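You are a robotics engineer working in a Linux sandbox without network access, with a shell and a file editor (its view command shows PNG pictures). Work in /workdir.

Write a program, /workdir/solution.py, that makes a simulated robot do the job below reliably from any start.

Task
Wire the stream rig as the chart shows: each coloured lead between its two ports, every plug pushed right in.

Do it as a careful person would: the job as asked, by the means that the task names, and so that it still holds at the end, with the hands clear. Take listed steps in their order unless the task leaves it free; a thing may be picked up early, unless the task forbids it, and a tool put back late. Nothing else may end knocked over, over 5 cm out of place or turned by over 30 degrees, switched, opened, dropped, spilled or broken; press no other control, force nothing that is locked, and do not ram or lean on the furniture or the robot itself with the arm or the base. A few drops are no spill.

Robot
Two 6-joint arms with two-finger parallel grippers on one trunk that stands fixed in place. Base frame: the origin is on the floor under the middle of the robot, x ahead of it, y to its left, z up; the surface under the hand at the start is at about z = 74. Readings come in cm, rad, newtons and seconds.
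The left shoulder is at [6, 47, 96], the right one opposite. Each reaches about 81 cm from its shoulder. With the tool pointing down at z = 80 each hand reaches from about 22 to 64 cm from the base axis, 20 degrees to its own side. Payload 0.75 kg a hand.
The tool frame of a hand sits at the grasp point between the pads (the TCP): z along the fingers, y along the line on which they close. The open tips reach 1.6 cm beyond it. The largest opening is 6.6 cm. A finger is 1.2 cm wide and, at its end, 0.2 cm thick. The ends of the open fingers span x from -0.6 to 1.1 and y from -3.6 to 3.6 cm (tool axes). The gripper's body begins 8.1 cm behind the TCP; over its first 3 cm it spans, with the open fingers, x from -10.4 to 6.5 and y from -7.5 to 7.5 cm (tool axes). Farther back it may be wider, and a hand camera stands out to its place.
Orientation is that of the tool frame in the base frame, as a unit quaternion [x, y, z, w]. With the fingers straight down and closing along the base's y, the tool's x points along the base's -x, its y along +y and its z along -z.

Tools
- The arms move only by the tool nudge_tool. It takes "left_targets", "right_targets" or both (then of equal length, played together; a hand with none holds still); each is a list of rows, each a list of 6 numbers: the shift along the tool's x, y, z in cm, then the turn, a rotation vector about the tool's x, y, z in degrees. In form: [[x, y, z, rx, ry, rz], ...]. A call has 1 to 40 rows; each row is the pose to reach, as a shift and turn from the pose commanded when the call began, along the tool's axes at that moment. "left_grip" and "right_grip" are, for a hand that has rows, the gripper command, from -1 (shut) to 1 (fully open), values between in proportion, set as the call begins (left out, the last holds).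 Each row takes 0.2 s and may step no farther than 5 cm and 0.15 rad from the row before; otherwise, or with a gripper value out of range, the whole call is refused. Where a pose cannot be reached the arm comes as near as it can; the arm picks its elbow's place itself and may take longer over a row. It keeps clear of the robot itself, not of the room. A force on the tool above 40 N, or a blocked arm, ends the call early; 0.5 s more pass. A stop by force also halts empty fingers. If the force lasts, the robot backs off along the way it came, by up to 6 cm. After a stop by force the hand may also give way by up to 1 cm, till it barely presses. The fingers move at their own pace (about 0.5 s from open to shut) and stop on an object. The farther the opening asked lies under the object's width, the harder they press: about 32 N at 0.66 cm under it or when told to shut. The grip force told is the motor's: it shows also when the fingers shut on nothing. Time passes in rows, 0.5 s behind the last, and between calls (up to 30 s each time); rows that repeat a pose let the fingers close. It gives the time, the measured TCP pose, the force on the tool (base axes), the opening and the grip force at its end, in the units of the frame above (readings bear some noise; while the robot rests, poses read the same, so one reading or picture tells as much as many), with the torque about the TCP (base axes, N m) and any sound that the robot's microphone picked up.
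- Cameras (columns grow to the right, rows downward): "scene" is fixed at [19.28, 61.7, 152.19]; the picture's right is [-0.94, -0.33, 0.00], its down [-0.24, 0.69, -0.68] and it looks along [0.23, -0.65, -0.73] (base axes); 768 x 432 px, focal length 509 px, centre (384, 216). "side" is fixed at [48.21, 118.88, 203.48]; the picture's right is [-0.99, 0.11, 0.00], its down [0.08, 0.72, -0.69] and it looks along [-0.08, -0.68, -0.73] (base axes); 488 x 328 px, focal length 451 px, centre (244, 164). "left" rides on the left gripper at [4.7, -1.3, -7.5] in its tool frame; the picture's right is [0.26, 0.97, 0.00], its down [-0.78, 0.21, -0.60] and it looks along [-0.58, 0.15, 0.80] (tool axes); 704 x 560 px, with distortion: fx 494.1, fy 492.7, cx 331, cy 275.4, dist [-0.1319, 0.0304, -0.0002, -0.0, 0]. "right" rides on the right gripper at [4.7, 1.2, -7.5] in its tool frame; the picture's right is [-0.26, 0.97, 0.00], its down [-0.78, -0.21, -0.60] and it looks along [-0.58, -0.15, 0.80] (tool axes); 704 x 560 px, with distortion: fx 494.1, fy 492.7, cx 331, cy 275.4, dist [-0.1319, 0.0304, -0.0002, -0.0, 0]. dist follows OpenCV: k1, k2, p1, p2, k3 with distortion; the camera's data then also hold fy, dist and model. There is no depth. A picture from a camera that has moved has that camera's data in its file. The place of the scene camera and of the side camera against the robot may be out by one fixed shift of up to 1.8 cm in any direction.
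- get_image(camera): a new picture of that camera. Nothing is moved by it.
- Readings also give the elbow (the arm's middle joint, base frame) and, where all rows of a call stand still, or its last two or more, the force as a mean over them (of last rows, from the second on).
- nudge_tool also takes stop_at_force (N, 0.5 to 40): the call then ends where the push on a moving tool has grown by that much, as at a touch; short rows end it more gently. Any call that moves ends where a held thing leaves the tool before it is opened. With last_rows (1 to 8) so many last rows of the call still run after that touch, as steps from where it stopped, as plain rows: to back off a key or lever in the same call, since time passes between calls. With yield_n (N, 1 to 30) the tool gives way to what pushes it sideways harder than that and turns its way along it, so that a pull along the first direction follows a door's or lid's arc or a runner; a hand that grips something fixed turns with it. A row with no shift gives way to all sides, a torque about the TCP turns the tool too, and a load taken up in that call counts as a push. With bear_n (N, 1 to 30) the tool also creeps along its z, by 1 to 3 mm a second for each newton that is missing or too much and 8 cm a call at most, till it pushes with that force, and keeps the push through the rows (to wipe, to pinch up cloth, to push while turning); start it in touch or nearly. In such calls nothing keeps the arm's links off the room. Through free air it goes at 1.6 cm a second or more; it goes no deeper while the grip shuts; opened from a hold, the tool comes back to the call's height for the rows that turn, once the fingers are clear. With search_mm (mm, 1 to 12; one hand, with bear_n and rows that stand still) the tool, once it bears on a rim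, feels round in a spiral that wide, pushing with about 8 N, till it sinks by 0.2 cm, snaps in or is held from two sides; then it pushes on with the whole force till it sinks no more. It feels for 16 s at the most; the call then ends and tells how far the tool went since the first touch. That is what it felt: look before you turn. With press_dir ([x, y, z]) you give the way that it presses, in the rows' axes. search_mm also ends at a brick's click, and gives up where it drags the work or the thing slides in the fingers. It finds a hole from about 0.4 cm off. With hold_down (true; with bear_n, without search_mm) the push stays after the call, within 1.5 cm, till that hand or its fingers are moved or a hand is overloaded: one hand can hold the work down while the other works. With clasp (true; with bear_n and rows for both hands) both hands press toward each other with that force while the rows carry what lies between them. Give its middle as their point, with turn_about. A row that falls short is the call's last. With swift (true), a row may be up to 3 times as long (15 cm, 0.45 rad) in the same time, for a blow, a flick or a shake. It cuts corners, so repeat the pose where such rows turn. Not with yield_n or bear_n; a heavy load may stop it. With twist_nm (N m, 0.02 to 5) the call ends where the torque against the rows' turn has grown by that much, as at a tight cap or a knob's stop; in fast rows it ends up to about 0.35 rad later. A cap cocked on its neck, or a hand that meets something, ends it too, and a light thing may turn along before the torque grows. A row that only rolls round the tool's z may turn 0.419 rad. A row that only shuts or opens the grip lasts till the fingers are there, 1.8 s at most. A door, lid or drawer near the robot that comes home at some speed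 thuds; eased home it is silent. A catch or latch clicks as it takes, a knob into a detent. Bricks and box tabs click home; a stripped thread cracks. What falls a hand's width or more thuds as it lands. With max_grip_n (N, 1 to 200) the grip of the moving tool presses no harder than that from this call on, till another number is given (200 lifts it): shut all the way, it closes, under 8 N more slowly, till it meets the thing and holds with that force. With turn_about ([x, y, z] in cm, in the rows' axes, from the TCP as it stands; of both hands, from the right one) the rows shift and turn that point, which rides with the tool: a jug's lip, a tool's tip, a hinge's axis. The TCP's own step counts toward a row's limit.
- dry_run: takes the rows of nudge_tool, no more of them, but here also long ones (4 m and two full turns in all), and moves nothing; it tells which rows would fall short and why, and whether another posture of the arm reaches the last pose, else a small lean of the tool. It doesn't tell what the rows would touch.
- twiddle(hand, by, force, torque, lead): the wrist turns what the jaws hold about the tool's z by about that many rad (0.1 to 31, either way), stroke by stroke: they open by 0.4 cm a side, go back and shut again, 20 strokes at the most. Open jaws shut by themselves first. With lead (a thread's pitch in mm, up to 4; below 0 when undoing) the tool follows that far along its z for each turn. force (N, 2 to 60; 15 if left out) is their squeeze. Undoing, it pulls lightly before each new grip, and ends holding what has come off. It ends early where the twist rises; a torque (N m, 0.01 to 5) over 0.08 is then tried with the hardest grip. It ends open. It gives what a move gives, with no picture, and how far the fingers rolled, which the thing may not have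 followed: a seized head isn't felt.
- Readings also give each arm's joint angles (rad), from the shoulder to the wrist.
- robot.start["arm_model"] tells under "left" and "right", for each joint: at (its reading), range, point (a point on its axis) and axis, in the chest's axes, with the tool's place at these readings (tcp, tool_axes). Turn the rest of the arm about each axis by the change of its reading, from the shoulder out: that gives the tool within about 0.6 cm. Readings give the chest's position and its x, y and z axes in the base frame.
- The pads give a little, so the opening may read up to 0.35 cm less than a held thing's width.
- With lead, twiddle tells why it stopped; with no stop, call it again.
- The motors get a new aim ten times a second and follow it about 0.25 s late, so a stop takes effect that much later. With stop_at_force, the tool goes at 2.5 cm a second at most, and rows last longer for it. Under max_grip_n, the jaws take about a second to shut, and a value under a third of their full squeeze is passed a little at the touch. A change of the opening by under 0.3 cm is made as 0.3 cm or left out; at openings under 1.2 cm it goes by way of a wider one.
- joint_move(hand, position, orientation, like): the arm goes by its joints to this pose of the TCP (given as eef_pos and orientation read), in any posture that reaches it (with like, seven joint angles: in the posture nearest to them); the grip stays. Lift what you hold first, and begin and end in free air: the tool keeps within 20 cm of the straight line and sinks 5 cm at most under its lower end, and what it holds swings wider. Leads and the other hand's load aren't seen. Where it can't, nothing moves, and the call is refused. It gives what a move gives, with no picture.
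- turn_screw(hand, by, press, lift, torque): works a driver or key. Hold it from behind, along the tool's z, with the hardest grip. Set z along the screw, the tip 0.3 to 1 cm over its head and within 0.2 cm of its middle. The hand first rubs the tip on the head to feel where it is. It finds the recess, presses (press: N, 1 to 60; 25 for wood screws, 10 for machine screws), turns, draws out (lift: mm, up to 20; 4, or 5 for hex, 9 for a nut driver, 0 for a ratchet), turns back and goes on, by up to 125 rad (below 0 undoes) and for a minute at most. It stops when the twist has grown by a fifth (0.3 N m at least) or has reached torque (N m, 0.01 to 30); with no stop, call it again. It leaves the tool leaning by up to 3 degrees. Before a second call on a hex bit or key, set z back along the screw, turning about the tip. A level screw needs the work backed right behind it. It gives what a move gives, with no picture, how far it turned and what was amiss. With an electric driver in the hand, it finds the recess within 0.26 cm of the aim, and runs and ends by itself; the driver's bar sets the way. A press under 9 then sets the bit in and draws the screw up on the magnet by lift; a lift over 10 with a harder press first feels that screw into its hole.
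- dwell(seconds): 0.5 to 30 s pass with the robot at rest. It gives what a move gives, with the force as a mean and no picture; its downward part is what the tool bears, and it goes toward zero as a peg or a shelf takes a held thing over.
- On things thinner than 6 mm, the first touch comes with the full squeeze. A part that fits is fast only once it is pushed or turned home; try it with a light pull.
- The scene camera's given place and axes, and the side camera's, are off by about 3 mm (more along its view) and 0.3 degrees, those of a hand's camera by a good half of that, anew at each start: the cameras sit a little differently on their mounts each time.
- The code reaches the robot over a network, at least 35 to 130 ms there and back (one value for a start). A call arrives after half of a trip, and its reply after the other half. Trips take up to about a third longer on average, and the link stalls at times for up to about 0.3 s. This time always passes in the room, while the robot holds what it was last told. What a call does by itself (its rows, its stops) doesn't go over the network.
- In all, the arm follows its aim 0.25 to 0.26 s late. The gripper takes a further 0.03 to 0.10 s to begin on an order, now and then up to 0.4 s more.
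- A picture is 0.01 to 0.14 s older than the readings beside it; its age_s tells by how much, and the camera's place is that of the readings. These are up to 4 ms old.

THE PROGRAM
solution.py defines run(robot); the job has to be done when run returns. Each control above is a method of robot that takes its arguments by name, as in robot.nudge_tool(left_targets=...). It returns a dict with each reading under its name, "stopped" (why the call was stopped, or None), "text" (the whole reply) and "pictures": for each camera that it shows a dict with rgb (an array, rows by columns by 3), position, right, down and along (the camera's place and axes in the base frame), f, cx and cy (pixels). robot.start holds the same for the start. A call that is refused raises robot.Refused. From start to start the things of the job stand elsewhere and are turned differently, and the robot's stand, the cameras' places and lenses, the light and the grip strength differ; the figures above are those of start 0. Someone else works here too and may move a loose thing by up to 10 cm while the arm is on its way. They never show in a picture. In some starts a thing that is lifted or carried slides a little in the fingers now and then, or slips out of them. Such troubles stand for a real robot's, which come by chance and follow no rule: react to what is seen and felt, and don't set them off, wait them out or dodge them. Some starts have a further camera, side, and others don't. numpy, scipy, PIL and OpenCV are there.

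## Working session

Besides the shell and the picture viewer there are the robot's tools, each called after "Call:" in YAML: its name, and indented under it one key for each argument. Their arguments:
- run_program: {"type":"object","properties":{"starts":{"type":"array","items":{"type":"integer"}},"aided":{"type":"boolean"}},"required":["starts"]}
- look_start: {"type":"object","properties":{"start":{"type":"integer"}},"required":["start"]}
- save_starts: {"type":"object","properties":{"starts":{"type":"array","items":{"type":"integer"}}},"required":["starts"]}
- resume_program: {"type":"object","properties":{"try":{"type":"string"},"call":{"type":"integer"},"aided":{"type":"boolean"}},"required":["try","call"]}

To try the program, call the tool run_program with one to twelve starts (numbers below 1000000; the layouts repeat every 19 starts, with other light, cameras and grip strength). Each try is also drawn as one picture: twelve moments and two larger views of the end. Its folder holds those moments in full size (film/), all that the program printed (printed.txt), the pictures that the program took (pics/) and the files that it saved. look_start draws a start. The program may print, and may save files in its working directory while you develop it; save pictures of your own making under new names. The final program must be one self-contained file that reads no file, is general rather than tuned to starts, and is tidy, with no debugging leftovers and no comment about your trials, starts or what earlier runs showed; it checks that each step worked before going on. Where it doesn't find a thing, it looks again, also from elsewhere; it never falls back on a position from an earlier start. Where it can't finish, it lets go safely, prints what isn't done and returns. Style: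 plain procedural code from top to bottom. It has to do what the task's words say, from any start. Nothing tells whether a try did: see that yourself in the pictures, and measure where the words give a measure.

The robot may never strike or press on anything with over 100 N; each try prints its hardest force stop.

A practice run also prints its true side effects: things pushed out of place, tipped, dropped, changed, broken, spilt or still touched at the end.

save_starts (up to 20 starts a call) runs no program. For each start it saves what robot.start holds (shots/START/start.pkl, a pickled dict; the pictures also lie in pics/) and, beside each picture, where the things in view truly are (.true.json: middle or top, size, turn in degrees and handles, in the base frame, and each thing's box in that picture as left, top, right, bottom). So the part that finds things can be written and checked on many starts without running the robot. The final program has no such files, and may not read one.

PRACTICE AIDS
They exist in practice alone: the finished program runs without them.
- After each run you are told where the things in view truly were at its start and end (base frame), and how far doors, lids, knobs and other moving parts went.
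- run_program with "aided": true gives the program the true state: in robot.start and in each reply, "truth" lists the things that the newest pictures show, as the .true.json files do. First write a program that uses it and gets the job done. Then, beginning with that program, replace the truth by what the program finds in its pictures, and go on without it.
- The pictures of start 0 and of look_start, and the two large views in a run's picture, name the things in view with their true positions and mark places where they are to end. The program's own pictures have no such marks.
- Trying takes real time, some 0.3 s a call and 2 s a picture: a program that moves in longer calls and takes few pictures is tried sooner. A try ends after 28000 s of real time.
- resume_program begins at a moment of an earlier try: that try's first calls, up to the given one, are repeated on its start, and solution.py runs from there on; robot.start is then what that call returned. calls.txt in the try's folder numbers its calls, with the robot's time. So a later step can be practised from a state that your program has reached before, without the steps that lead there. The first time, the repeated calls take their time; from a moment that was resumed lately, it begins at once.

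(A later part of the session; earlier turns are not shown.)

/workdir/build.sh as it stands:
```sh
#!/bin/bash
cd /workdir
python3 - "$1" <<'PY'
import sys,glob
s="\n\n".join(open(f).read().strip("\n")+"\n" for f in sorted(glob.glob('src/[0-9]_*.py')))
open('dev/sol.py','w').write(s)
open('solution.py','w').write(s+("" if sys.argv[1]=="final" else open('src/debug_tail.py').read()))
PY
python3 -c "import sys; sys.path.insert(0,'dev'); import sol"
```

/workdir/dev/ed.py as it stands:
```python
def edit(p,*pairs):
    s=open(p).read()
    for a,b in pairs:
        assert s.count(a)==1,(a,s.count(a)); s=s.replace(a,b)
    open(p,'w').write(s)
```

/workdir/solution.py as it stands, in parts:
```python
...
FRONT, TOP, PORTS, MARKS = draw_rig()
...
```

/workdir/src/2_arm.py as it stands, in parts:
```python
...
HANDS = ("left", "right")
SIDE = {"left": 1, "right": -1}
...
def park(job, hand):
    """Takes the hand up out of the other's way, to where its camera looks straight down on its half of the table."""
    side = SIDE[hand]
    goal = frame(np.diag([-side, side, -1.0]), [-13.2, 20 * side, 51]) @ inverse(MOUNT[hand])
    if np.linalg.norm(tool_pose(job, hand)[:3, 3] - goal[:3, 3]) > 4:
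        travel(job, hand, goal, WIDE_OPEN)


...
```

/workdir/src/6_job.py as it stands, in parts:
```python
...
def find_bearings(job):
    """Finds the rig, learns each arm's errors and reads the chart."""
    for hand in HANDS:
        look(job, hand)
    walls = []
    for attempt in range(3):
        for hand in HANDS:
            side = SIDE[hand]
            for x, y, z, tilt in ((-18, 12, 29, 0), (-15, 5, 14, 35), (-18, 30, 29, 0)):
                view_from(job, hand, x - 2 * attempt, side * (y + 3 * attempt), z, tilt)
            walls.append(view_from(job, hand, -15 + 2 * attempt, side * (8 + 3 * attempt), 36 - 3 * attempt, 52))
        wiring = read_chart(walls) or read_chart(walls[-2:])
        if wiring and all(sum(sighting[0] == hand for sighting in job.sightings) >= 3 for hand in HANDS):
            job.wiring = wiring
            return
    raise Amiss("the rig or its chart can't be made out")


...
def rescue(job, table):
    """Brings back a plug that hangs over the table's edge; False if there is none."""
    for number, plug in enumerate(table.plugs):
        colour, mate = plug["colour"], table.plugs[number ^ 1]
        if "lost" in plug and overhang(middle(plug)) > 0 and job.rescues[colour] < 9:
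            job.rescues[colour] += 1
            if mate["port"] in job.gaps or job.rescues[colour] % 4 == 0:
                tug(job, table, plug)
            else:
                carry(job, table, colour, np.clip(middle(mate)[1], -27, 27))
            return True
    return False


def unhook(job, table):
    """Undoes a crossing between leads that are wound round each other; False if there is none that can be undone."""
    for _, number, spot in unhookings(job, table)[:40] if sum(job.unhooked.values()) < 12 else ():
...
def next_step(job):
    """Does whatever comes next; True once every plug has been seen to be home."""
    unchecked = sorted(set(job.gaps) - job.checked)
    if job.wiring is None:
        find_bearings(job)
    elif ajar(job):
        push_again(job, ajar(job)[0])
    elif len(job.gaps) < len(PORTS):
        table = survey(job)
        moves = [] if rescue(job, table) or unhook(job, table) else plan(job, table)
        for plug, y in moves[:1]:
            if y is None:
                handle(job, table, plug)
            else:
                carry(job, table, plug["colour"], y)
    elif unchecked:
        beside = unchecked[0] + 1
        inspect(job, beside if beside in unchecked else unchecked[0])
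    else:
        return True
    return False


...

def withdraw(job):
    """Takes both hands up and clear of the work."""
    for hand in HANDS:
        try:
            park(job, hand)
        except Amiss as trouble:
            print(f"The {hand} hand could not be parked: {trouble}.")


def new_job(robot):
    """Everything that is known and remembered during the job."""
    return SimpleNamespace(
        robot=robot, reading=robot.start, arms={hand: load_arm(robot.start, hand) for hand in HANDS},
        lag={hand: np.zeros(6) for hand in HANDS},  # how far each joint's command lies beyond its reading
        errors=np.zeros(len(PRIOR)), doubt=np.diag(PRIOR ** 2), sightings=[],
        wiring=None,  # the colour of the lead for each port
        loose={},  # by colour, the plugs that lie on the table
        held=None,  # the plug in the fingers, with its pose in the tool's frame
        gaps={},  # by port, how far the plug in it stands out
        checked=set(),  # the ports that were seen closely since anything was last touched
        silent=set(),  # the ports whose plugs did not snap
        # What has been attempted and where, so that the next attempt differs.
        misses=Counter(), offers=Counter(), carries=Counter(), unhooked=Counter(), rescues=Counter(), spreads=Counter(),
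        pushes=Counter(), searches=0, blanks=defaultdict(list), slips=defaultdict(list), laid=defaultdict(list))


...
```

```bash
cd /workdir && cat src/2_arm.py
```

```text
# ---- The arms and their errors ----

HANDS = ("left", "right")
SIDE = {"left": 1, "right": -1}
JOINTS = [0, 1, 3, 4, 5, 6]
DOWN = np.diag([-1.0, 1.0, -1.0])
# Where the search for the rig begins, in the base frame.
RIG_GUESS = np.array([52.0, 0, 74.0])
# The spreads of the 28 errors: the rig's place and turn, then for each arm its joints' offsets and its camera's slip.
PRIOR = np.r_[8, 10, 0.05, 0.05, np.tile([0.03, 0.015, 0.015, 0.06, 0.05, 0.06] + [0.2] * 3 + [0.004] * 3, 2)]
# What these errors leave unexplained in a camera's pose.
JITTER = np.diag([0.04] * 3 + [0.0012] * 3) ** 2


def attitude(tilt, yaw=0.0):
    """The hand's orientation: fingers down, then swung forward by tilt and turned about the vertical by yaw."""
    return turn([0, 0, yaw]) @ turn([0, -tilt, 0]) @ DOWN


def load_arm(start, hand):
    model, chest = start["arm_model"][hand], frame(np.transpose(start["chest axes"]), start["chest position"])
    axes = np.array(model["axis"])[JOINTS] @ chest[:3, :3].T
    return {"at": np.array(model["at"])[JOINTS], "range": np.array(model["range"])[JOINTS],
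            "points": apply(chest, np.array(model["point"])[JOINTS]),
            "axes": axes / np.linalg.norm(axes, axis=1)[:, None],
            "tool": chest @ frame(Rotation.from_matrix(np.transpose(model["tool_axes"])).as_matrix(), model["tcp"])}


def forward(arm, angles):
    """The tool's pose (base frame) at these joint angles, the joints' places, and the tool's motion for each joint."""
    pose, points, axes = np.eye(4), [], []
    for point, axis, rotation in zip(arm["points"], arm["axes"], turn(arm["axes"] * (angles - arm["at"])[:, None])):
        points.append(apply(pose, point))
        axes.append(pose[:3, :3] @ axis)
        pose = pose @ frame(rotation, point - rotation @ point)
    pose = pose @ arm["tool"]
    return pose, np.array(points), np.vstack([np.cross(axes, pose[:3, 3] - np.array(points)).T, np.transpose(axes)])


def solve(arm, goal, angles):
    """The joint angles that bring the tool to the goal (base frame), or None."""
    for _ in range(40):
        pose, _, motion = forward(arm, angles)
        miss = step_between(pose, goal)
        if np.abs(miss * [1, 1, 1, 20, 20, 20]).max() < 0.003:
            return angles
        change = np.linalg.solve(motion, miss)
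        angles = np.clip(angles + change * min(1, 0.4 / np.abs(change).max()), *arm["range"].T)
    return None


def part(hand):
    """Which of the errors are this arm's."""
    return slice(4, 16) if hand == "left" else slice(16, 28)


def rig_pose(job):
    return frame(turn([0, 0, job.errors[3]]), RIG_GUESS + job.errors[:3])


def read_pose(job, hand):
    return frame(Rotation.from_quat(job.reading[f"{hand}_orientation"]).as_matrix(), job.reading[f"{hand}_eef_pos"])


def angles_of(job, hand):
    """The joints' readings, refined by the tool's read pose."""
    angles = np.array(job.reading[f"{hand}_joint angles"])[JOINTS]
    finer = solve(job.arms[hand], read_pose(job, hand), angles)
    return angles if finer is None or abs(finer - angles).max() > 0.1 else finer


def tool_pose(job, hand):
    """Where the hand truly is."""
    return inverse(rig_pose(job)) @ forward(job.arms[hand], angles_of(job, hand) + job.errors[part(hand)][:6])[0]


def mount(job, hand):
    slip = job.errors[part(hand)][6:]
    return MOUNT[hand] @ frame(turn(slip[3:]), slip[:3])


def expected_camera(job, hand, angles, carried):
    """The camera's pose and its slopes against the errors; carried is its read pose on the tool."""
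    to_rig, own = inverse(rig_pose(job)), job.errors[part(hand)]
    tool, points, motion = forward(job.arms[hand], angles + own[:6])
    camera = to_rig @ tool @ carried @ frame(turn(own[9:]), own[6:9])
    axes, slopes = to_rig[:3, :3] @ motion[3:], np.zeros((6, len(PRIOR)))
    slopes[:3, :3], slopes[:, 3] = -to_rig[:3, :3], [camera[1, 3], -camera[0, 3], 0, 0, 0, -1]
    sweep = np.cross(axes.T, camera[:3, 3] - apply(to_rig, points)).T
    slopes[:, part(hand)] = np.c_[np.vstack([sweep, axes]), np.kron(np.eye(2), camera[:3, :3])]
    return camera, slopes


def calibrate(job, rounds):
    """Fits the errors to all sightings of the rig so far."""
    for _ in range(rounds):
        stiffness, pull = np.diag(PRIOR ** -2.0), -job.errors / PRIOR ** 2
        for hand, angles, carried, camera, weight in job.sightings:
            expected, slopes = expected_camera(job, hand, angles, carried)
            miss = step_between(expected, camera)
            weight = weight / (1 + miss @ weight @ miss / 60) if len(job.sightings) > 8 else weight
            stiffness, pull = stiffness + slopes.T @ weight @ slopes, pull + slopes.T @ weight @ miss
        job.doubt = np.linalg.inv(stiffness)
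        job.errors = job.errors + job.doubt @ pull


def study(job, hand, picture):
    """Finds where a hand's picture was taken from, and learns the arm's errors from it."""
    view, angles = develop(picture, hand, job.reading[f"{hand}_width"]), angles_of(job, hand)
    carried = inverse(forward(job.arms[hand], angles)[0]) @ view["read"]
    guess, slopes = expected_camera(job, hand, angles, carried)
    spread = slopes @ job.doubt @ slopes.T + JITTER
    vague = np.sqrt(np.trace(spread[:3, :3])) / 20 + np.sqrt(np.trace(spread[3:, 3:]))
    if vague < 0.02:
        camera, evidence, misses = locate(view, guess, 4 * spread, guess, (10, 4))
    else:
        twists = (0, -0.06, 0.06, -0.12, 0.12) if vague > 0.06 else (0,)
        reach = int(np.clip(vague * 900, 40, 240)) // 5 * 5
        options = [rough_camera(view, guess @ frame(turn([0, 0, twist])), reach) for twist in twists]
        rough, _ = max(options, key=lambda option: option[1])
        camera, evidence, misses = locate(view, guess, 4 * spread, rough, (20, 10, 4))
    marks = (misses < 1).sum()
    if marks < (3 if vague < 0.02 else 15) or marks <= 0.6 * len(misses):
        return view | {"camera": guess}
    job.sightings.append((hand, angles, carried, camera, evidence @ np.linalg.inv(np.eye(6) + JITTER @ evidence)))
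    calibrate(job, 4 if vague > 0.02 else 1)
    return view | {"camera": camera}


def look(job, hand):
    return study(job, hand, job.robot.get_image(camera=hand)["pictures"][hand])


# ---- Which poses a hand can hold ----

TRUNK_X = 17.5
# Corners of one half of the gripper's body and camera, in the tool's frame.
HAND_BODY = np.array([[-10.6, 2.5, -8.1], [-10.6, 2.5, -14], [-3.5, 7.5, -8.1], [3.5, 7.5, -8.1], [6.5, 3, -8.1],
                      [5, 3, -6.8], [4, 4, -20]])


def posture(job, hand, goal, seed=None):
    """The true joint angles at which the hand is at the goal (None out of reach), and how far the arm is stretched."""
    arm, goal = job.arms[hand], rig_pose(job) @ goal
    wrist = apply(goal, [0, 0, -20]) - arm["points"][1]
    stretch = np.linalg.norm(wrist)
    if stretch > 60.3:
        return None, stretch
    if seed is None:
        bearing = np.arctan2(abs(wrist[1]), wrist[0])
        seed = np.array([bearing, 0.3, 1.8, 0, 1.0, bearing])
        pose, _, motion = forward(arm, seed)
        seed[5] += motion[3:, 5] @ step_between(pose, goal)[3:]
    return solve(arm, goal, seed), stretch


def hand_points(opening):
    shares = np.linspace(0, 1, 9)[:, None]
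    finger = np.vstack([FINGER[a] + shares * (FINGER[b] - FINGER[a]) for a, b in ((1, 0), (1, 5), (2, 4))])
    half = np.vstack([finger + [0, opening / 2, 0], HAND_BODY])
    return np.vstack([half, half * [1, -1, 1]])


def clearance(goal, opening):
    """The least gap between the hand and the rig, the wall or (leaving out the fingers) the table."""
    points = apply(goal, hand_points(opening))
    to_boxes = np.max([-points[:, 0], points[:, 2] - TOP_Z, abs(points[:, 1]) - RIG_WIDTH / 2 - 2], 0)
    return min(to_boxes.min(), WALL_X - 0.5 - points[:, 0].max(), points[hand_points(0)[:, 2] < -6.5, 2].min() - 0.8)


def cramped(job, goal):
    """Whether the hand, down at the table at this pose, would meet the robot's own body."""
    return apply(rig_pose(job) @ goal, hand_points(0))[:, 0].min() < TRUNK_X


def strain(job, hand, goal, opening):
    """A cost for holding this pose: infinite if it can't be held, high near the arm's limits."""
    if clearance(goal, opening) < 0.25:
        return np.inf
    angles, stretch = posture(job, hand, goal)
    if angles is None or stretch > 59.9 or angles[4] < 0.22 or abs(angles[3]) > 2.2 or abs(angles[5]) > 2.85:
        return np.inf
    return max(0, stretch - 56) ** 2 / 4 + 12 * max(0, 0.55 - angles[4])


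# ---- Moving ----

TRAVEL_Z, WIDE_OPEN = 9.5, 6.6
# How far friction holds each joint behind its command, and how stiff it is (N cm / rad).
PLAY = np.array([3.2, 12.5, 6.5, 2, 2.5, 2.5]) / 1000
STIFFNESS = np.array([80, 350, 300, 50, 120, 50]) * 100


def nudge(job, hand, rows, opening=None, **options):
    """One call of the robot's tool; gives why it was stopped, or None."""
    if opening is not None:
        options[f"{hand}_grip"] = float(np.clip(2 * opening / WIDE_OPEN - 1, -1, 1))
    try:
        job.reading = job.robot.nudge_tool(**{f"{hand}_targets": rows}, **options)
    except job.robot.Refused as refusal:
        raise Amiss(str(refusal))
    if job.reading["stopped"]:
        job.lag[hand] = np.zeros(6)
    return job.reading["stopped"]


def grip(job, hand, opening):
    nudge(job, hand, [[0.0] * 6], opening)
    return job.reading[f"{hand}_width"]


def drive(job, hand, aim, pace, opening=None):
    """Moves the joints' command to these angles, along a straight line of the tool, by pace cm a row."""
    arm = job.arms[hand]
    move = inverse(forward(arm, angles_of(job, hand) + job.lag[hand])[0]) @ forward(arm, aim)[0]
    shift, spin = move[:3, 3], Rotation.from_matrix(move[:3, :3]).as_rotvec()
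    count = int(min(40, max(1, np.ceil(np.linalg.norm(shift) / pace), np.ceil(np.linalg.norm(spin) / 0.12))))
    rows = [(np.r_[shift, np.degrees(spin)] * k / count).tolist() for k in range(1, count + 1)]
    return nudge(job, hand, rows, opening)


def angles_for(job, hand, goal):
    """The joint readings at which the hand is at the goal, on the way from where it is."""
    offsets, start = job.errors[part(hand)][:6], tool_pose(job, hand)
    angles, way = angles_of(job, hand) + offsets, step_between(start, goal)
    for share in np.linspace(0, 1, 2 + int(np.abs(way / [12, 12, 12, 0.4, 0.4, 0.4]).max()))[1:]:
        angles, _ = posture(job, hand, shifted(start, share * way), angles)
        if angles is None:
            raise Amiss(f"the {hand} hand can't reach {goal[:3, 3].round(1)}")
    return angles - offsets


def go(job, hand, goal, pace=3.0, opening=None):
    """One straight move to the goal, with each joint aimed beyond it by the lag that its friction causes."""
    angles = angles_for(job, hand, goal)
    change = angles - angles_of(job, hand)
    lag = np.where(abs(change) > 0.2 * PLAY, np.sign(change) * PLAY, np.clip(job.lag[hand], -PLAY, PLAY))
    stop = drive(job, hand, angles + lag, pace, opening)
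    if stop:
        raise Amiss(stop)
    job.lag[hand] = lag


def press(job, hand, goal, point, force, lag):
    """Aims the soft joints so that, with the hand at the goal, this point of the tool pushes straight at the rig."""
    angles = angles_for(job, hand, goal)
    tool, _, motion = forward(job.arms[hand], angles)
    push = rig_pose(job)[:3, 0] * force
    aim = angles + lag + motion.T @ np.r_[push, np.cross(tool[:3, :3] @ point, push)] / STIFFNESS
    if not drive(job, hand, aim, 0.35):
        job.lag[hand] = aim - angles_of(job, hand)


def ease(job, hand):
    """Takes the push off the joints, with the hand staying where it is."""
    lag = np.clip(job.lag[hand], -PLAY, PLAY)
    if not drive(job, hand, angles_of(job, hand) + lag, 0.7):
        job.lag[hand] = lag


def creep(job, hand, goal, lag, senses, gain):
    """A short step in which each joint keeps its sense; gives the lag anew, as the joints that moved have shown it."""
    before = angles_of(job, hand)
    press(job, hand, goal, np.zeros(3), 0, lag)
    return lag + gain * ((angles_of(job, hand) - before) * senses > 0.0008) * (job.lag[hand] - lag)


def settle(job, hand, goal, tolerance, tries, pace, opening=None):
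    """Moves to the goal and corrects till the hand is within the tolerance; gives the distance that is left."""
    for _ in range(tries):
        go(job, hand, goal, pace, opening)
        left, opening = np.linalg.norm(tool_pose(job, hand)[:3, 3] - goal[:3, 3]), None
        if left < tolerance:
            break
    return left


def swing(job, hand, goal, pace=3.0, opening=None):
    """A move through free air; a wide turn goes by way of the posture that lies halfway."""
    here, there = tool_pose(job, hand), posture(job, hand, goal)[0]
    if there is not None:
        now = angles_of(job, hand) + job.errors[part(hand)][:6]
        if abs(there - now).max() > 1.8:
            halfway = inverse(rig_pose(job)) @ forward(job.arms[hand], (now + there) / 2)[0]
            go(job, hand, frame(halfway[:3, :3], (here + goal)[:3, 3] / 2 + [-2, 0, 2]), pace, opening)
    go(job, hand, goal, pace, opening)


def travel(job, hand, goal, opening=None):
    """Takes the empty hand over the leads to the goal."""
    here = tool_pose(job, hand)
    if here[2, 3] < TRAVEL_Z - 1.5:
        go(job, hand, raised(here, TRAVEL_Z))
    if goal[2, 3] < TRAVEL_Z - 1.5:
        swing(job, hand, raised(goal, TRAVEL_Z), 4.0, opening)
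    swing(job, hand, goal, 4.0, opening)


def park(job, hand):
    """Takes the hand up out of the other's way, to where its camera looks straight down on its half of the table."""
    side = SIDE[hand]
    goal = frame(np.diag([-side, side, -1.0]), [-13.2, 20 * side, 51]) @ inverse(MOUNT[hand])
    if np.linalg.norm(tool_pose(job, hand)[:3, 3] - goal[:3, 3]) > 4:
        travel(job, hand, goal, WIDE_OPEN)


def take_turn(job, hand):
    """Parks the other hand."""
    park(job, HANDS[hand == "left"])
```

```bash
cd /workdir && sed -n 240,440p src/6_job.py
```

```text
    """Goes over the plug; gives it as it is seen from there, and the view."""
    take_turn(job, hand)
    colour, kind, spot = plug["colour"], plug["kind"], middle(plug)
    travel(job, hand, lookout(upright(plug) @ hold(kind, tilt)), WIDE_OPEN)
    view = without_seated(job, tint(look(job, hand)))
    fits = find_plugs(view, colour, kind) + [fit_lying(view, colour, kind, *spot[:2], heading(plug["pose"]))]
    for fit in fits:
        unmoved = np.linalg.norm(middle(fit) - spot) < 0.6 and np.linalg.norm(tail(fit) - tail(plug)) < 0.8
        fit["worth"] += 0.15 * (unmoved and fit["worth"] < 0.5)
    found = best_plugs([fit for fit in fits if np.linalg.norm(middle(fit) - spot) < 2.5], 1)
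    forget(job, colour, spot)
    job.loose[colour] += found
    if not found:
        job.blanks[colour].append(spot)
        raise Amiss(f"the {colour} plug is not where it was seen")
    return plug | found[0], view


def finger_room(view, plug):
    """How far the left and the right finger may stand off the plug's sides without landing on something else."""
    reaches = np.arange(0.3, 1.7, 0.1)
    zone = finger_zone(plug, reaches)
    taken = sample(obstacles(view, plug, HUES), project(view["camera"], zone)).reshape(zone.shape[:3]).max(2) > 0.5
    return np.clip(np.where(taken.any(1), reaches[taken.argmax(1)], 2) / 2 - 0.1, 0.45, 0.7)


def overlay(view, plug):
    """Where shut fingers get in beside leads that lie on the plug (None if none do), and how far to draw it back."""
    size, bore = PLUGS[plug["kind"]], HOLES[plug["kind"]][0] / 2
    ahead, across = np.meshgrid(np.arange(-4, 6, 0.1), np.arange(-4, 4.01, 0.1), indexing="ij")
    points = np.dstack([ahead - size["long"] / 2, across, np.full(ahead.shape, size["tall"] / 2 + 0.2)])
    others = obstacles(view, plug, set(HUES) - {plug["colour"]})
    taken = sample(others, project(view["camera"], apply(upright(plug), points))) > 0.5
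    taken &= (ahead < size["long"] / 2 - 0.5) | (abs(across) > bore + 0.2)
    end, over, entry = size["long"] / 2 + size["tip"], taken & (abs(across) < size["wide"] / 2 + 0.3), None
    if (over & (abs(ahead) < 0.9)).sum() > 10:
        distance = np.hypot(1.3 * ahead, across) + 9 * cv2.dilate(np.uint8(taken), np.ones((17, 11), np.uint8))
        entry = np.array([ahead.flat[distance.argmin()], across.flat[distance.argmin()], 0])
    over &= (ahead > -0.9) & (ahead < end)
    crossed = min((over & (across > 0.1)).sum(), (over & (across < -0.1)).sum()) > 3
    return entry, end + 0.7 - max(0, ahead[over].min()) if crossed else 0


def let_go(job, hand, wider=1.2):
    grip(job, hand, max(job.reading[f"{hand}_width"], 0.6) + wider)
    job.held = None
    go(job, hand, shifted(tool_pose(job, hand), np.r_[-0.5, 0, 3, 0, 0, 0]), 1.5)


def lower(job, hand, grasp):
    """Comes down to the grasp in short steps, but no farther once a finger bears on something; gives what is left."""
    for height in (1.0, 0.5, 0, 0):
        left = height + settle(job, hand, raised(grasp, grasp[2, 3] + height), 0.2, 1, 0.6)
        if job.reading[f"{hand}_contact_force"][2] > 9 or not height and not 0.2 < left < 0.8:
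            break
    return left


def take_hold(job, hand, plug, tilt, room, entry=None, lift=0.2):
    """Grips the plug by the sides of its body; True if the grip's width shows it to stand on edge.

    With an entry, the fingers come down there shut and part what lies on the plug. A finger that lands on a neighbour
    eases off and sweeps that aside.
    """
    colour, size = plug["colour"], PLUGS[plug["kind"]]
    grasp = upright(plug) @ frame(position=[0, (room[0] - room[1]) / 2, 0]) @ hold(plug["kind"], tilt, lift)
    if entry is None:
        settle(job, hand, raised(grasp, grasp[2, 3] + 2.0), 0.2, 4, 3.0, size["wide"] + sum(room))
    else:
        above = raised(grasp, grasp[2, 3] + size["tall"] + 0.15 - lift)
        beside = frame(position=upright(plug)[:3, :3] @ entry) @ above
        go(job, hand, raised(beside, beside[2, 3] + 3.5), opening=0)
        for pose in (beside, above):
            settle(job, hand, pose, 0.15, 2, 1.2)
        grip(job, hand, size["wide"] + sum(room))
    if lower(job, hand, grasp) > 0.6:
        ease(job, hand)
        let_go(job, hand, 2.6)
        raise Amiss(f"a finger landed on something beside the {colour} plug")
    width = grip(job, hand, 0) + PAD_GIVE
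    on_edge = abs(width - size["tall"]) < abs(width - size["wide"])
    if abs(width - size["tall" if on_edge else "wide"]) > 0.22:
        let_go(job, hand)
        raise Amiss(f"the {colour} plug was not gripped properly")
    held = inverse(tool_pose(job, hand)) @ upright(plug)
    squared = frame(attitude(np.arctan2(held[2, 0], -held[0, 0])).T, held[:3, 3] * [1, 0, 1])
    job.held = plug | {"hand": hand, "pose": squared}
    return on_edge


def carrying(job, pose):
    """The hand's pose at which the held plug has this pose."""
    return pose @ inverse(job.held["pose"])


def put_down(job, place=None):
    """Lays the held plug on the table, at the given pose or else under the hand and clear of the rig."""
    plug, hand = job.held, job.held["hand"]
    if job.reading[f"{hand}_width"] > 0.5:
        now = tool_pose(job, hand) @ plug["pose"]
        place = lying(plug["kind"], min(now[0, 3] - 1.5, -9), now[1, 3], heading(now)) if place is None else place
        goal = carrying(job, place)
        swing(job, hand, raised(goal, tool_pose(job, hand)[2, 3]))
        settle(job, hand, raised(goal, goal[2, 3] + 0.15), 0.3, 2, 1.5)
        job.loose[plug["colour"]].append(plug | {"pose": place, "worth": 0.62})
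    let_go(job, hand)


def spread_out(job):
    """Lays the held plug well to the side of its mate, so that their lead, which stood on edge, falls open."""
    colour, port, hand = job.held["colour"], job.held["port"], job.held["hand"]
    mates = job.loose[colour] + [seated(job, other) for other in ports_of(job, colour) if other in job.gaps]
    here = tool_pose(job, hand)[1, 3]
    there = middle(mates[0])[1] if mates else here
    first = np.copysign(1, here - there) * (-1) ** job.spreads[port]
    job.spreads[port] += 1
    for side, yaw, span in itertools.product((first, -first), (0.8, 0.4, 0), (20, 16)):
        place = lying(job.held["kind"], -14, there + side * span, side * yaw)
        goal = carrying(job, place)
        cost = strain(job, hand, goal, 3) + strain(job, hand, raised(goal, CARRY_Z), 3)
        if np.isfinite(cost) and overhang(place[:3, 3]) < -4 and not cramped(job, goal):
            return put_down(job, place)
    raise Amiss(f"the {colour} lead stands on edge")


def other_leads(table, colour):
    return np.max([cover for other, cover in table.covers.items() if other != colour], 0)


def resting_place(job, table, plug, spot):
    """A pose for the plug near this spot (x, y, yaw) on the table, in reach and free of other leads; else None."""
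    kind, mates = plug["kind"], [PORTS[port]["y"] for port in ports_of(job, plug["colour"]) if port in job.gaps]
    steps = np.array(list(itertools.product((0, -1.5, 1.5, -3, 3.5, -5), (0, -1, 1, -2, 2, -4.5, 4.5, -7, 7),
                                            (0, -0.7 * spot[2]))))
    steps = steps[spot[0] + steps[:, 0] < -PLUGS[kind]["tip"] - 3.5]
    crowding = cv2.blur(np.float32(other_leads(table, plug["colour"])), (17, 17))
    costs = 3 * crowding[cell_of(spot + steps)] + abs(steps) @ [0.08, 0.12, 0.8]
    for tried in job.laid[plug["port"]]:
        costs += np.maximum(0, 1.5 - np.linalg.norm((spot + steps)[:, :2] - tried, axis=1) / 2)
    best = (np.inf, None)
    for k in np.argsort(costs):
        if costs[k] < best[0]:
            x, y, yaw = spot + steps[k]
            place = lying(kind, x, y, yaw)
            later = lying(kind, x, y, np.copysign(sprung(x, abs(y - mates[0])), y - mates[0]) if mates else yaw)
            onward = choose_grip(job, plug | {"pose": later}, seat(plug["port"]))[0]
            cost = costs[k] + 0.3 * choose_grip(job, plug, place)[0] + 0.1 * min(onward, 20)
            if cost < best[0]:
                best = (cost, place)
    return best[1]


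# ---- Pushing a plug home ----

def see_held(job):
    """Looks at the plug in the fingers; gives its true pose, and the trim from true poses to the arm's reckoning."""
    hand, colour, kind, held = (job.held[key] for key in ("hand", "colour", "kind", "pose"))
    if job.reading[f"{hand}_width"] < PLUGS[kind]["wide"] - 0.5:
        raise Amiss(f"the {colour} plug slipped out")
    view = tint(look(job, hand))
    tool = view["camera"] @ inverse(mount(job, hand))
    axes = np.kron(np.eye(2), (tool @ held)[:3, :3])
    spread, reaches = axes @ np.diag([0.5, 0.2, 0.3, 0.015, 0.06, 0.012]) ** 2 @ axes.T, (20, 10, 5, 4)
    fits = [fit_plug(view, colour, kind, tool @ held, spread, reaches)]
    if fits[0]["match"] < 0.8:
        slips = [frame(turn([0, pitch, 0]), [x, 0, -1.5 * pitch]) for x in (-0.7, 0, 0.7) for pitch in (-0.25, 0, 0.25)]
        fits += [fit_plug(view, colour, kind, tool @ held @ slip, spread, reaches) for slip in slips]
    best = max(fits, key=lambda fit: fit["match"])
    if best["match"] < 0.55:
        raise Amiss(f"the {colour} plug can't be made out in the fingers")
    job.held["pose"] = inverse(tool) @ best["pose"]
    return best["pose"], tool_pose(job, hand) @ inverse(tool)


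def tip_depth(job, trim):
    """How far the held plug's tip is beyond the boxes' fronts."""
    pose = inverse(trim) @ tool_pose(job, job.held["hand"]) @ job.held["pose"]
    return apply(pose, [PLUGS[job.held["kind"]]["tip"], 0, 0])[0]


def before_port(job, distance):
    """The hand's pose with the plug's tip this far from its port, on a slant along which no joint has to turn back."""
    slant = 0.12 * max(0, distance - 0.6)
    pose = seat(job.held["port"], PLUGS[job.held["kind"]]["tip"] + distance)
    return carrying(job, shifted(pose, np.r_[0, -SIDE[job.held["hand"]] * slant, slant, 0, 0, 0]))


def line_up(job, aim):
    """Creeps up to the port and sets the tip into its mouth, offset by aim; gives the trim and the joints' lag."""
    hand = job.held["hand"]
    go(job, hand, before_port(job, 3.2), 1.5)
    senses = np.sign(angles_for(job, hand, before_port(job, 0)) - angles_for(job, hand, before_port(job, 2)))
    lag = creep(job, hand, before_port(job, 1.9), senses * PLAY, senses, 1.0)
    lag = creep(job, hand, before_port(job, 1.3), lag, senses, 0.6)
    trim = frame(position=aim) @ see_held(job)[1]
    end = carrying(job, seat(job.held["port"]))
    if clearance(end, PLUGS[job.held["kind"]]["wide"] - 0.3) < 0.05 or posture(job, hand, end)[0] is None:
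        raise Amiss(f"the {job.held['colour']} plug sits badly in the fingers")
    for distance, gain in ((0.8, 0.5), (0.35, 0.5), (-0.3, 0)):
        lag = creep(job, hand, trim @ before_port(job, distance), lag, senses, gain)
    return trim, lag
```

```bash
cd /workdir && sed -n 440,500p src/6_job.py; cat src/debug_tail.py; grep -n "pop" runs/051_start84/printed.txt | head; grep -rn "pop" runs/05[01]_*/calls.txt | head
```

```text
    return trim, lag


def shove(job, trim, lag):
    """Pushes the held plug straight in, harder as long as it stands still; True if it was heard to snap home."""
    hand, tip = job.held["hand"], PLUGS[job.held["kind"]]["tip"]
    force, depth = 3, tip_depth(job, trim)
    for _ in range(14):
        if "snap" in job.reading["text"] or job.reading["stopped"] or force > (12 if depth < 0.3 else 29):
            break
        goal = trim @ before_port(job, -min(tip, max(depth, 0) + 0.6))
        press(job, hand, goal, job.held["pose"][:3, 3], force, lag)
        before, depth = depth, tip_depth(job, trim)
        force = force + 5 if depth - before < 0.2 else max(3, force - 2)
    return "snap" in job.reading["text"]


def plug_in(job, entered):
    """Pushes the held plug home, lining it up anew as often as it sticks, and lets go; True if it was heard to snap."""
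    hand, port, size = job.held["hand"], job.held["port"], PLUGS[job.held["kind"]]
    aim, jams = np.zeros(3), 0
    for _ in range(8):
        trim, lag = (see_held(job)[1], job.lag[hand]) if entered else line_up(job, aim)
        snapped = shove(job, trim, lag)
        pose = seat(port) if snapped else see_held(job)[0]
        ease(job, hand)
        if pose[0, 3] > -HOME:
            job.gaps[port] = 0
            let_go(job, hand)
            return snapped
        miss = apply(pose, [size["tip"], 0, 0]) - seat(port)[:3, 3]
        jams += miss[0] > 0.45
        entered = miss[0] > 0.45 and not entered
        if not entered:
            aim = np.clip(aim - 0.5 * miss * [0, 1, 1], -0.25, 0.25)
            go(job, hand, shifted(tool_pose(job, hand), np.r_[-miss[0] - 1.2, 0, 0, 0, 0, 0]), 1.0)
            if jams > 3 or jams > 1 and miss[0] > size["tip"] - 0.6:
                break
    raise Amiss(f"the {job.held['colour']} plug did not go into {PORTS[port]['name']}")


def move_plug(job, plug, place=None, height=CARRY_Z):
    """Takes a loose plug at this height to the given pose on the table, or else into its port."""
    colour, port, size = plug["colour"], plug["port"], PLUGS[plug["kind"]]
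    target, lift = seat(port) if place is None else place, 0.6 if job.misses[port] % 3 else 0.2
    plug, view = find_again(job, plug, *choose_grip(job, plug, target)[1:])
    job.misses[port] += 1
    _, hand, tilt = choose_grip(job, plug, target, [view["hand"]])
    if hand is None:
        raise Amiss(f"the {colour} plug is out of reach")
    entry, back = overlay(view, plug)
    footprint = np.mgrid[-size["long"]:size["tip"] + 0.4:0.3, -0.8:0.9:0.8, :1].reshape(3, -1).T
    while back < 6 and beneath(job, apply(upright(plug), footprint - [back, 0, 0])):
        back += 0.5
    job.checked.clear()
    on_edge = take_hold(job, hand, plug, tilt, finger_room(view, plug) if entry is None else (0.7, 0.7), entry, lift)
    job.offers[port] += place is None
    job.misses[port] = 2 if place is None and job.offers[port] % 2 == 0 else 0
    forget(job, colour, middle(plug))
    if back:
        go(job, hand, frame(position=upright(plug)[:3, :3] @ [-back, 0, 0.1]) @ tool_pose(job, hand), 1.5)

# ---------------- development wrapper ----------------
import resource, pickle, time, sys, traceback
np.set_printoptions(precision=2, suppress=True, linewidth=200)
_LOG, _TR, _JOB, _V, _TABLES = [], open("trace.txt", "w"), [], [], []
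def _t(*a): print(*a, file=_TR, flush=True)
def _ypr(p): return np.degrees(Rotation.from_matrix(p[:3, :3]).as_euler("ZYX"))
def _wrap(name, after=None, before=None):
    f = globals()[name]
    def g(*a, **k):
        if before: before(*a, **k)
        r = f(*a, **k)
        if after: after(r, *a, **k)
        return r
    globals()[name] = g
def _caller():
    n = [f.name for f in traceback.extract_stack() if f.name not in ("g", "_caller", "<lambda>", "drive", "next_step", "<listcomp>") and not f.name.startswith("_a")]
    return "/".join(n[n.index("_run") + 2:][-3:]) if "_run" in n else ""
def _a_study(v, job, hand, pic):
    if not _JOB: _JOB.append(job)
    ok, jpg = cv2.imencode(".jpg", pic["rgb"], [cv2.IMWRITE_JPEG_QUALITY, 98, cv2.IMWRITE_JPEG_SAMPLING_FACTOR, cv2.IMWRITE_JPEG_SAMPLING_FACTOR_444])
    _LOG.append(dict(tag=_caller(), hand=hand, pic={k: x for k, x in pic.items() if k != "rgb"}, png=jpg, camera=v["camera"], tool=v["camera"] @ inverse(mount(job, hand)),
                     width=job.reading[hand + "_width"], gaps=dict(job.gaps), held=job.held and dict(job.held), fits=[], errors=job.errors.copy(), clock=job.reading["clock"]))
    v["id"] = len(_LOG) - 1
    _t(f"   pic {v['id']} {hand[0]} {_LOG[-1]['tag']} marks {_M[0]} {len(job.sightings) > _M[1]}", _M[2]); _M[1] = len(job.sightings)
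_M = [0, 0, 0]
def _a_locate(r, view, guess, *a): _M[0], _M[2] = (r[2] < 1).sum(), step_between(guess, r[0])[:3]
_wrap("locate", _a_locate)
def _a_nudge(stop, job, hand, rows, opening=None, **k):
    r = job.reading; T = tool_pose(job, hand); e = Rotation.from_matrix(T[:3, :3] @ DOWN.T).as_euler("ZXY", degrees=True)
    extra = " ".join(l for l in r["text"].split("\n") if not l.startswith(("left", "right", "chest", "clock", "stop")))
    if job.held and job.held["hand"] == hand:
        P = T @ job.held["pose"]; extra += f" | tip {apply(P, [PLUGS[job.held['kind']]['tip'], 0, 0]) - seat(job.held['port'])[:3, 3]} {_ypr(P).round(1)}"
    _t(f"      {r['clock']:.1f} {hand[0]} {_caller()}", T[:3, 3], (e * [1, 1, -1]).round(0), "F", np.round(r[hand + "_contact_force"]), "w", r[hand + "_width"], (stop or "")[:80], extra)
def _nm(p): return ("K" if p["colour"] == "black" else p["colour"][0].upper()) + ("lr"[p["port"] != _JOB[0].wiring.index(p["colour"])] if "port" in p else "")
def _pl(p): return f"{_nm(p)}({middle(p)[0]:.1f},{middle(p)[1]:.1f},{heading(p['pose']) * 57.3:.0f}{'E' * int(abs(p['pose'][2, 2]) < .5)};{p.get('worth', 0):.2f})"
def _a_note(r, job, views):
    for v in views: _LOG[v["id"]]["fits"] += [(p["kind"], p["pose"], 1) for ps in job.loose.values() for p in ps]
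    _t("   loose", " ".join(_pl(p) for ps in job.loose.values() for p in ps), "lacking", r)
_FITS = []
def _a_fit(fit, v, *a, **k): _FITS.append((v["id"], fit)); del _FITS[:-12]
def _best(n):
    k, fit = max([f for f in _FITS[-n:] if f[0] == _FITS[-1][0]], key=lambda f: f[1]["match"]); _LOG[k]["fits"].append((fit["kind"], fit["pose"], fit["match"]))
    return f"at {fit['pose'][:3, 3]} ypr {_ypr(fit['pose']).round(1)} match {fit['match']:.2f} seen {fit['seen']:.2f}"
def _a_gap(r, job, v, port, outs):
    s = _best(len(outs))
    if len(outs) > 1 or r is None or r > 0.3: _t("   gap", "near" if len(outs) > 1 else "far", job.wiring[port], port, r and round(r, 2), s)
def _a_survey(T, job):
    cs = [_nm(p)[0] for p in T.plugs[::2]]; live = [any(p["port"] not in job.gaps for p in T.plugs[k:k + 2]) for k in range(0, len(T.plugs), 2)]
    _TABLES.append(dict(plugs=T.plugs, lines=T.lines, under=T.under, passes=T.passes, crowded=T.crowded, pics=[k for k, e in enumerate(_LOG) if e["tag"].startswith("survey/look")][-2:], gaps=dict(job.gaps), clock=job.reading["clock"], errors=job.errors.copy(), arms=job.arms))
    _t(f"   plan #{len(_TABLES) - 1} | un", *[f"{cs[a]}<{cs[b]}" for a, b in zip(*np.nonzero(T.under)) if live[a] or live[b]], *["lost" + _nm(p) for p in T.plugs if "lost" in p])
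def _a_plan(r, job, T): _t(f"   moves {getattr(job, 'plan_cost', 0):.1f}", " ".join(_nm(p) + ("" if y is None else ">%d" % y) for p, y in r))
_wrap("survey", _a_survey)
_wrap("crossed", lambda r, c, s, a, b: r and _t("   CROSSED", a["colour"]))
def _a_again(r, job, plug, hand, tilt):
    _LOG[r[1]["id"]]["fits"].append((r[0]["kind"], r[0]["pose"], 1)); _t("   again", _pl(r[0]), "z", r[0]["pose"][2, 3].round(2), _ypr(r[0]["pose"]).round(0))
_wrap("study", _a_study); _wrap("nudge", _a_nudge); _wrap("note_plugs", _a_note); _wrap("fit_plug", _a_fit); _wrap("gap_at", _a_gap); _wrap("plan", _a_plan); _wrap("find_again", _a_again)
_wrap("see_held", lambda r, job: _t("   held", _best(12), "shift", (inverse(_V[0]) @ job.held["pose"])[:3, 3], _ypr(inverse(_V[0]) @ job.held["pose"]).round(1)), lambda job: _V.__setitem__(slice(None), [job.held["pose"]]))
_wrap("handle", before=lambda job, table, plug, place=None: _t(f"== {job.reading['clock']:.0f}s", _pl(plug)))
_wrap("move_plug", before=lambda job, plug, place=None, height=None: height and _t(f"== {job.reading['clock']:.0f}s UNHOOK", _pl(plug)))
_wrap("carry", before=lambda job, table, colour, y: _t(f"== {job.reading['clock']:.0f}s carry {colour} %.0f,%.0f>%.0f" % (*table.lines[colour][len(table.lines[colour]) // 2], y)))
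_wrap("tug", before=lambda job, table, plug: _t("   drag"))
_wrap("take_cable", before=lambda job, colour, hand, route: _t("   pinch", hand, route[0][:3, 3], route[-1][:3, 3], "off", np.linalg.norm(_TABLES[-1]["lines"][colour] - route[0][:2, 3], axis=1).argmin() - len(_TABLES[-1]["lines"][colour]) // 2))
_wrap("push_again", before=lambda job, port: _t(f"== {job.reading['clock']:.0f}s push_again", port, job.gaps[port]))
_wrap("take_hold", before=lambda job, hand, plug, tilt, room, entry=None, lift=0.2: _t("   take", hand, round(np.degrees(tilt)), np.array(room), lift))
_wrap("overlay", lambda r, view, plug: (r[0] is not None or r[1]) and _t("   overlay", view["id"], r[0] is not None and "%.1f,%.1f" % tuple(r[0][:2]), "%.1f" % r[1]))
_wrap("take_hold", lambda r, job, *a, **k: r and _t("!! AMISS EDGE", job.reading[job.held["hand"] + "_width"]))
_wrap("put_down", before=lambda job, place=None: _t("   put", None if place is None else "%.1f,%.1f,%d" % (*middle(job.held | {"pose": place})[:2], heading(place) * 57.3)))
_wrap("shove", lambda r, job, trim, lag: _t("   shove", job.held["port"], job.held["kind"], r))
_wrap("recover", before=lambda job: sys.exc_info()[0] is not Amiss and (_t("!! AMISS BUG", traceback.format_exc()), print(traceback.format_exc()[-400:])))
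_init = Amiss.__init__
def _amiss(self, *a): _t("!! AMISS", *a); _init(self, *a)
Amiss.__init__ = _amiss
_main = run
def _run(robot):
    t = time.time()
    try: _main(robot)
    finally:
        pickle.dump(_LOG, open("log.pkl", "wb")); pickle.dump(_TABLES, open("tables.pkl", "wb"))
        print(f"real {time.time() - t:.0f}s cpu {time.process_time():.0f}s pics {len(_LOG)} rss {resource.getrusage(resource.RUSAGE_SELF).ru_maxrss // 1024}")
        if _JOB: _t("rig", rig_pose(_JOB[0])[:3, 3], _JOB[0].errors[3], "gaps", {k: round(g, 2) for k, g in sorted(_JOB[0].gaps.items())})
run = _run
```

```bash
cd /workdir && grep -n -i "pop" runs/0[45]*/trace.txt | cut -c1-330 | head -20; ls runs/051_start84; grep -h -o -i "sound[^|]*" runs/051_*/trace.txt | sort | uniq -c | sort -rn | head
```

```text
runs/045_start70/trace.txt:857:      990.5 r put_down/swing/go [-9.61 -0.36  5.08] [ 1. -1. 16.] F [ 4.  8. -4.] w 1.58  heard: pop | tip [-6.8   0.04 -0.34] [ 0.9  0.1 -0.4]
runs/051_start126/trace.txt:1004:      1129.0 l put_down/swing/go [-10.14  -0.32   4.94] [-0.  0. 40.] F [ 4. -9. -4.] w 1.61  heard: pop | tip [-6.81  0.06 -0.46] [-0.5  0.1  0.2]
runs/051_start126/trace.txt:1041:      1145.1 l put_down/swing/go [-8.83 20.12  5.72] [-0.  0. 16.] F [ 5. -3. -3.] w 1.58  heard: pop | tip [-6.37 -0.29  0.33] [-0.1 -0.5  0. ]
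runs/051_start126/trace.txt:1153:      1258.3 r take_cable/swing/go [-26.59  -3.44   2.67] [-176.   -0.    1.] F [ 0.  6. -2.] w 0.32  heard: pop
runs/051_start126/trace.txt:1383:      1467.6 l put_down/swing/go [-9.12 35.33  5.3 ] [ 0. -0. 15.] F [ 5. -1. -3.] w 1.4  heard: pop | tip [-6.43  0.14  0.03] [ 0.3 -0.1 -0.2]
runs/051_start75/trace.txt:548:      611.1 l put_down/swing/go [-9.97 -0.32  4.93] [-0.  0. 40.] F [ 5. -9. -4.] w 1.6  heard: pop | tip [-6.5   0.08 -0.24] [-0.1  0.1  0.2]
runs/051_start84/trace.txt:907:      991.8 l put_down/swing/go [-9.19 20.25  5.5 ] [ 0. -0. 15.] F [ 6. -8. -4.] w 1.58  heard: pop | tip [-6.39 -0.14  0.15] [ 0.4 -0.2 -0.2]
runs/051_start84/trace.txt:967:      1048.9 l travel/swing/go [-6.35 26.41 11.07] [-7. -0. 14.] F [ 10. -32. -18.] w 6.6  heard: pop
runs/051_start84/trace.txt:971:      1051.7 l travel/swing/go [-4.46  9.9  11.1 ] [-0.  1. 14.] F [-6.  7. -0.] w 6.6  heard: pop
runs/051_start84/trace.txt:1040:      1109.6 l take_cable/settle/go [-5.05 29.62  2.17] [-139.   -0.  -15.] F [ 1. -1.  3.] w 2.38  heard: pop
runs/051_start84/trace.txt:1143:      1184.9 l put_down/swing/go [-9.27 24.71  5.41] [ 0.  0. 15.] F [ 4. -5. -3.] w 1.98  heard: pop | tip [-6.54 -0.09  0.05] [0.1 0.  0.1]
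runs/051_start84/trace.txt:1410:      1419.6 l put_down/swing/go [-9.08 24.64  5.67] [-0. -0. 16.] F [ 5. -5. -3.] w 1.98  heard: pop | tip [-6.45 -0.18  0.24] [-0.2 -0.4 -0.5]
runs/051_start87/trace.txt:907:      1018.4 l put_down/swing/go [-9.44 14.04  5.08] [-0.  0. 15.] F [ 6. -7. -3.] w 1.4  heard: pop | tip [-6.59 -0.37 -0.19] [-0.4 -0.   0.1]
calls.txt
film
film.png
log.pkl
pics
printed.txt
solution.py
tables.pkl
trace.txt
```

```bash
cd /workdir && grep -n "^PLUGS\|^HOLES\|^PORTS" -A6 src/1_core.py src/3_plug.py | head -50; ls dev | head -80
```

```text
src/1_core.py:86:HOLES = {"LAN": (1.29, 0.91), "VIDEO": (1.52, 0.56), "USB": (1.33, 0.56), "JACK": (0.73, 0.73)}
src/1_core.py-87-TEXELS = 40
src/1_core.py-88-
src/1_core.py-89-
src/1_core.py-90-def stamp(sheet, shape, y, height, width, tall, colour):
src/1_core.py-91-    """Paints a 0..1 shape, stretched to width x tall cm, on a sheet about the point (y, height)."""
src/1_core.py-92-    scale = np.array([width / shape.shape[1], tall / shape.shape[0]]) * TEXELS
--
src/3_plug.py:5:PLUGS = {"LAN": dict(long=2.58, wide=1.51, tall=1.41, edge=0.2, tip=1.15),
src/3_plug.py-6-         "USB": dict(long=2.97, wide=1.68, tall=1.12, edge=0.17, tip=0.92),
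src/3_plug.py-7-         "VIDEO": dict(long=2.97, wide=2.08, tall=1.2, edge=0.19, tip=0.92),
src/3_plug.py-8-         "JACK": dict(long=3.18, wide=1.5, tall=1.5, edge=0.1, tip=3.0)}
src/3_plug.py-9-BOOT, LEAD_SPAN = 0.9, 35.0
src/3_plug.py-10-
src/3_plug.py-11-
__pycache__
a1.py
a2.py
a3.py
arm.py
ba0.pkl
cache_0.pkl
cache_1.pkl
cache_10.pkl
cache_11.pkl
cache_12.pkl
cache_13.pkl
cache_14.pkl
cache_15.pkl
cache_16.pkl
cache_17.pkl
cache_18.pkl
cache_2.pkl
cache_3.pkl
cache_4.pkl
cache_5.pkl
cache_6.pkl
cache_7.pkl
cache_8.pkl
cache_9.pkl
cal4.pkl
cal8.pkl
core.py
dbg.py
e8.py
ed.py
elbow.pkl
exp1.py
exp10.py
exp11.py
exp12.py
exp13.py
exp2.py
exp3.py
exp4.py
exp5.py
exp6.py
exp7.py
exp8.py
exp9.py
fdiff.py
fing.py
fp.py
fs.py
ins.py
jobs.pkl
land.pkl
land3.pkl
letters.pkl
lib.py
m_003_start0.pkl
mate.npy
meas.py
mont.py
p_003_start0.pkl
plug.py
pst.py
rl.py
sfm.py
sfm2.py
show.py
sm.py
sol.py
sol_before.py
sq.py
startviews.pkl
t_all.py
t_b2.py
t_blk.py
t_cal.py
t_chart.py
t_col.py
t_cov.py
t_cr.py
t_elbow.py
```

```bash
cd /workdir && cp -r src old/src_051 && PYTHONPATH=dev python3 - <<'PY'
from ed import edit
edit('src/6_job.py',
("""# ---- Pushing a plug home ----

def see_held""", """# ---- Pushing a plug home ----

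# By so much a plug is first aimed toward the arm's own side, since the soft joints let it swerve the other way.
LEEWAY = {"LAN": 0.04, "VIDEO": 0.04, "USB": 0.14, "JACK": 0.0}


def see_held"""),
("""    aim, jams = np.zeros(3), 0
""", """    aim, jams = np.array([0, SIDE[hand] * LEEWAY[job.held["kind"]], 0.03]), 0
"""),
("""    else:
        return True
    return False


def recover""", """    else:
        for hand in HANDS:
            park(job, hand)
        return len(job.checked) == len(PORTS)
    return False


def recover"""),
('''"""Does whatever comes next; True once every plug has been seen to be home."""''',
 '''"""Does whatever comes next; True once every plug has been seen to be home and the hands have come away freely."""'''),
("""        checked=set(),  # the ports that were seen closely since anything was last touched
""", """        checked=set(),  # the ports that were seen closely since anything was last touched, felt or heard to pop out
"""),
("""    withdraw(job)
    if done:
        print("Every plug was seen to be home in its port.")
    else:
        undone""", """    withdraw(job)
    if done:
        print("Every plug was seen to be home in its port.")
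    else:
        undone"""))
edit('src/2_arm.py',
("""    if job.reading["stopped"]:
        job.lag[hand] = np.zeros(6)
    return""", """    if job.reading["stopped"]:
        job.lag[hand] = np.zeros(6)
    if job.reading["stopped"] or "pop" in job.reading["text"]:
        job.checked.clear()
    return"""))
PY
./build.sh final && awk 'length>120{print FILENAME": "FNR}' solution.py; wc solution.py; python3 -m pyflakes solution.py 2>&1 | head; sed -n 1,60p solution.py
```

```text
  2054  14130 104656 solution.py
python3.13: No module named pyflakes
"""Wires the stream rig as its wall chart shows.

The hands' cameras find the rig by its lettering, which also shows each arm's errors, and read the chart. Then, step by
step, the table is surveyed, the work is put in an order that buries or tangles no lead, and either the next plug is
pushed into its port or a whole lead is carried to a better place. At the end every plug is looked at in its port.

Lengths are in cm and angles in rad; poses are 4 x 4 matrices. Unless said otherwise they are in the rig's frame: its
origin lies on the table under the middle of the boxes' fronts, x runs into the boxes, y to the left and z up.
"""
import itertools
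from collections import Counter, defaultdict
from functools import partial
from types import SimpleNamespace

import cv2
import numpy as np
from PIL import Image, ImageDraw, ImageFont
from scipy.spatial.transform import Rotation


class Amiss(Exception):
    """A step did not work."""


# ---- Geometry ----

def turn(vector):
    return Rotation.from_rotvec(vector).as_matrix()


def frame(rotation=np.eye(3), position=(0, 0, 0)):
    pose = np.eye(4)
    pose[:3, :3], pose[:3, 3] = rotation, position
    return pose


def apply(pose, points):
    return np.asarray(points) @ pose[:3, :3].T + pose[:3, 3]


def inverse(pose):
    return frame(pose[:3, :3].T, -pose[:3, :3].T @ pose[:3, 3])


def shifted(pose, step):
    """The pose after a step: a shift and a rotation vector, both in the outer frame's axes."""
    return frame(turn(step[3:]) @ pose[:3, :3], pose[:3, 3] + step[:3])


def step_between(start, goal):
    return np.r_[goal[:3, 3] - start[:3, 3], Rotation.from_matrix(goal[:3, :3] @ start[:3, :3].T).as_rotvec()]


def raised(pose, height):
    return frame(pose[:3, :3], [*pose[:2, 3], max(pose[2, 3], height)])


def heading(pose):
    return np.arctan2(pose[1, 0], pose[0, 0])
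```

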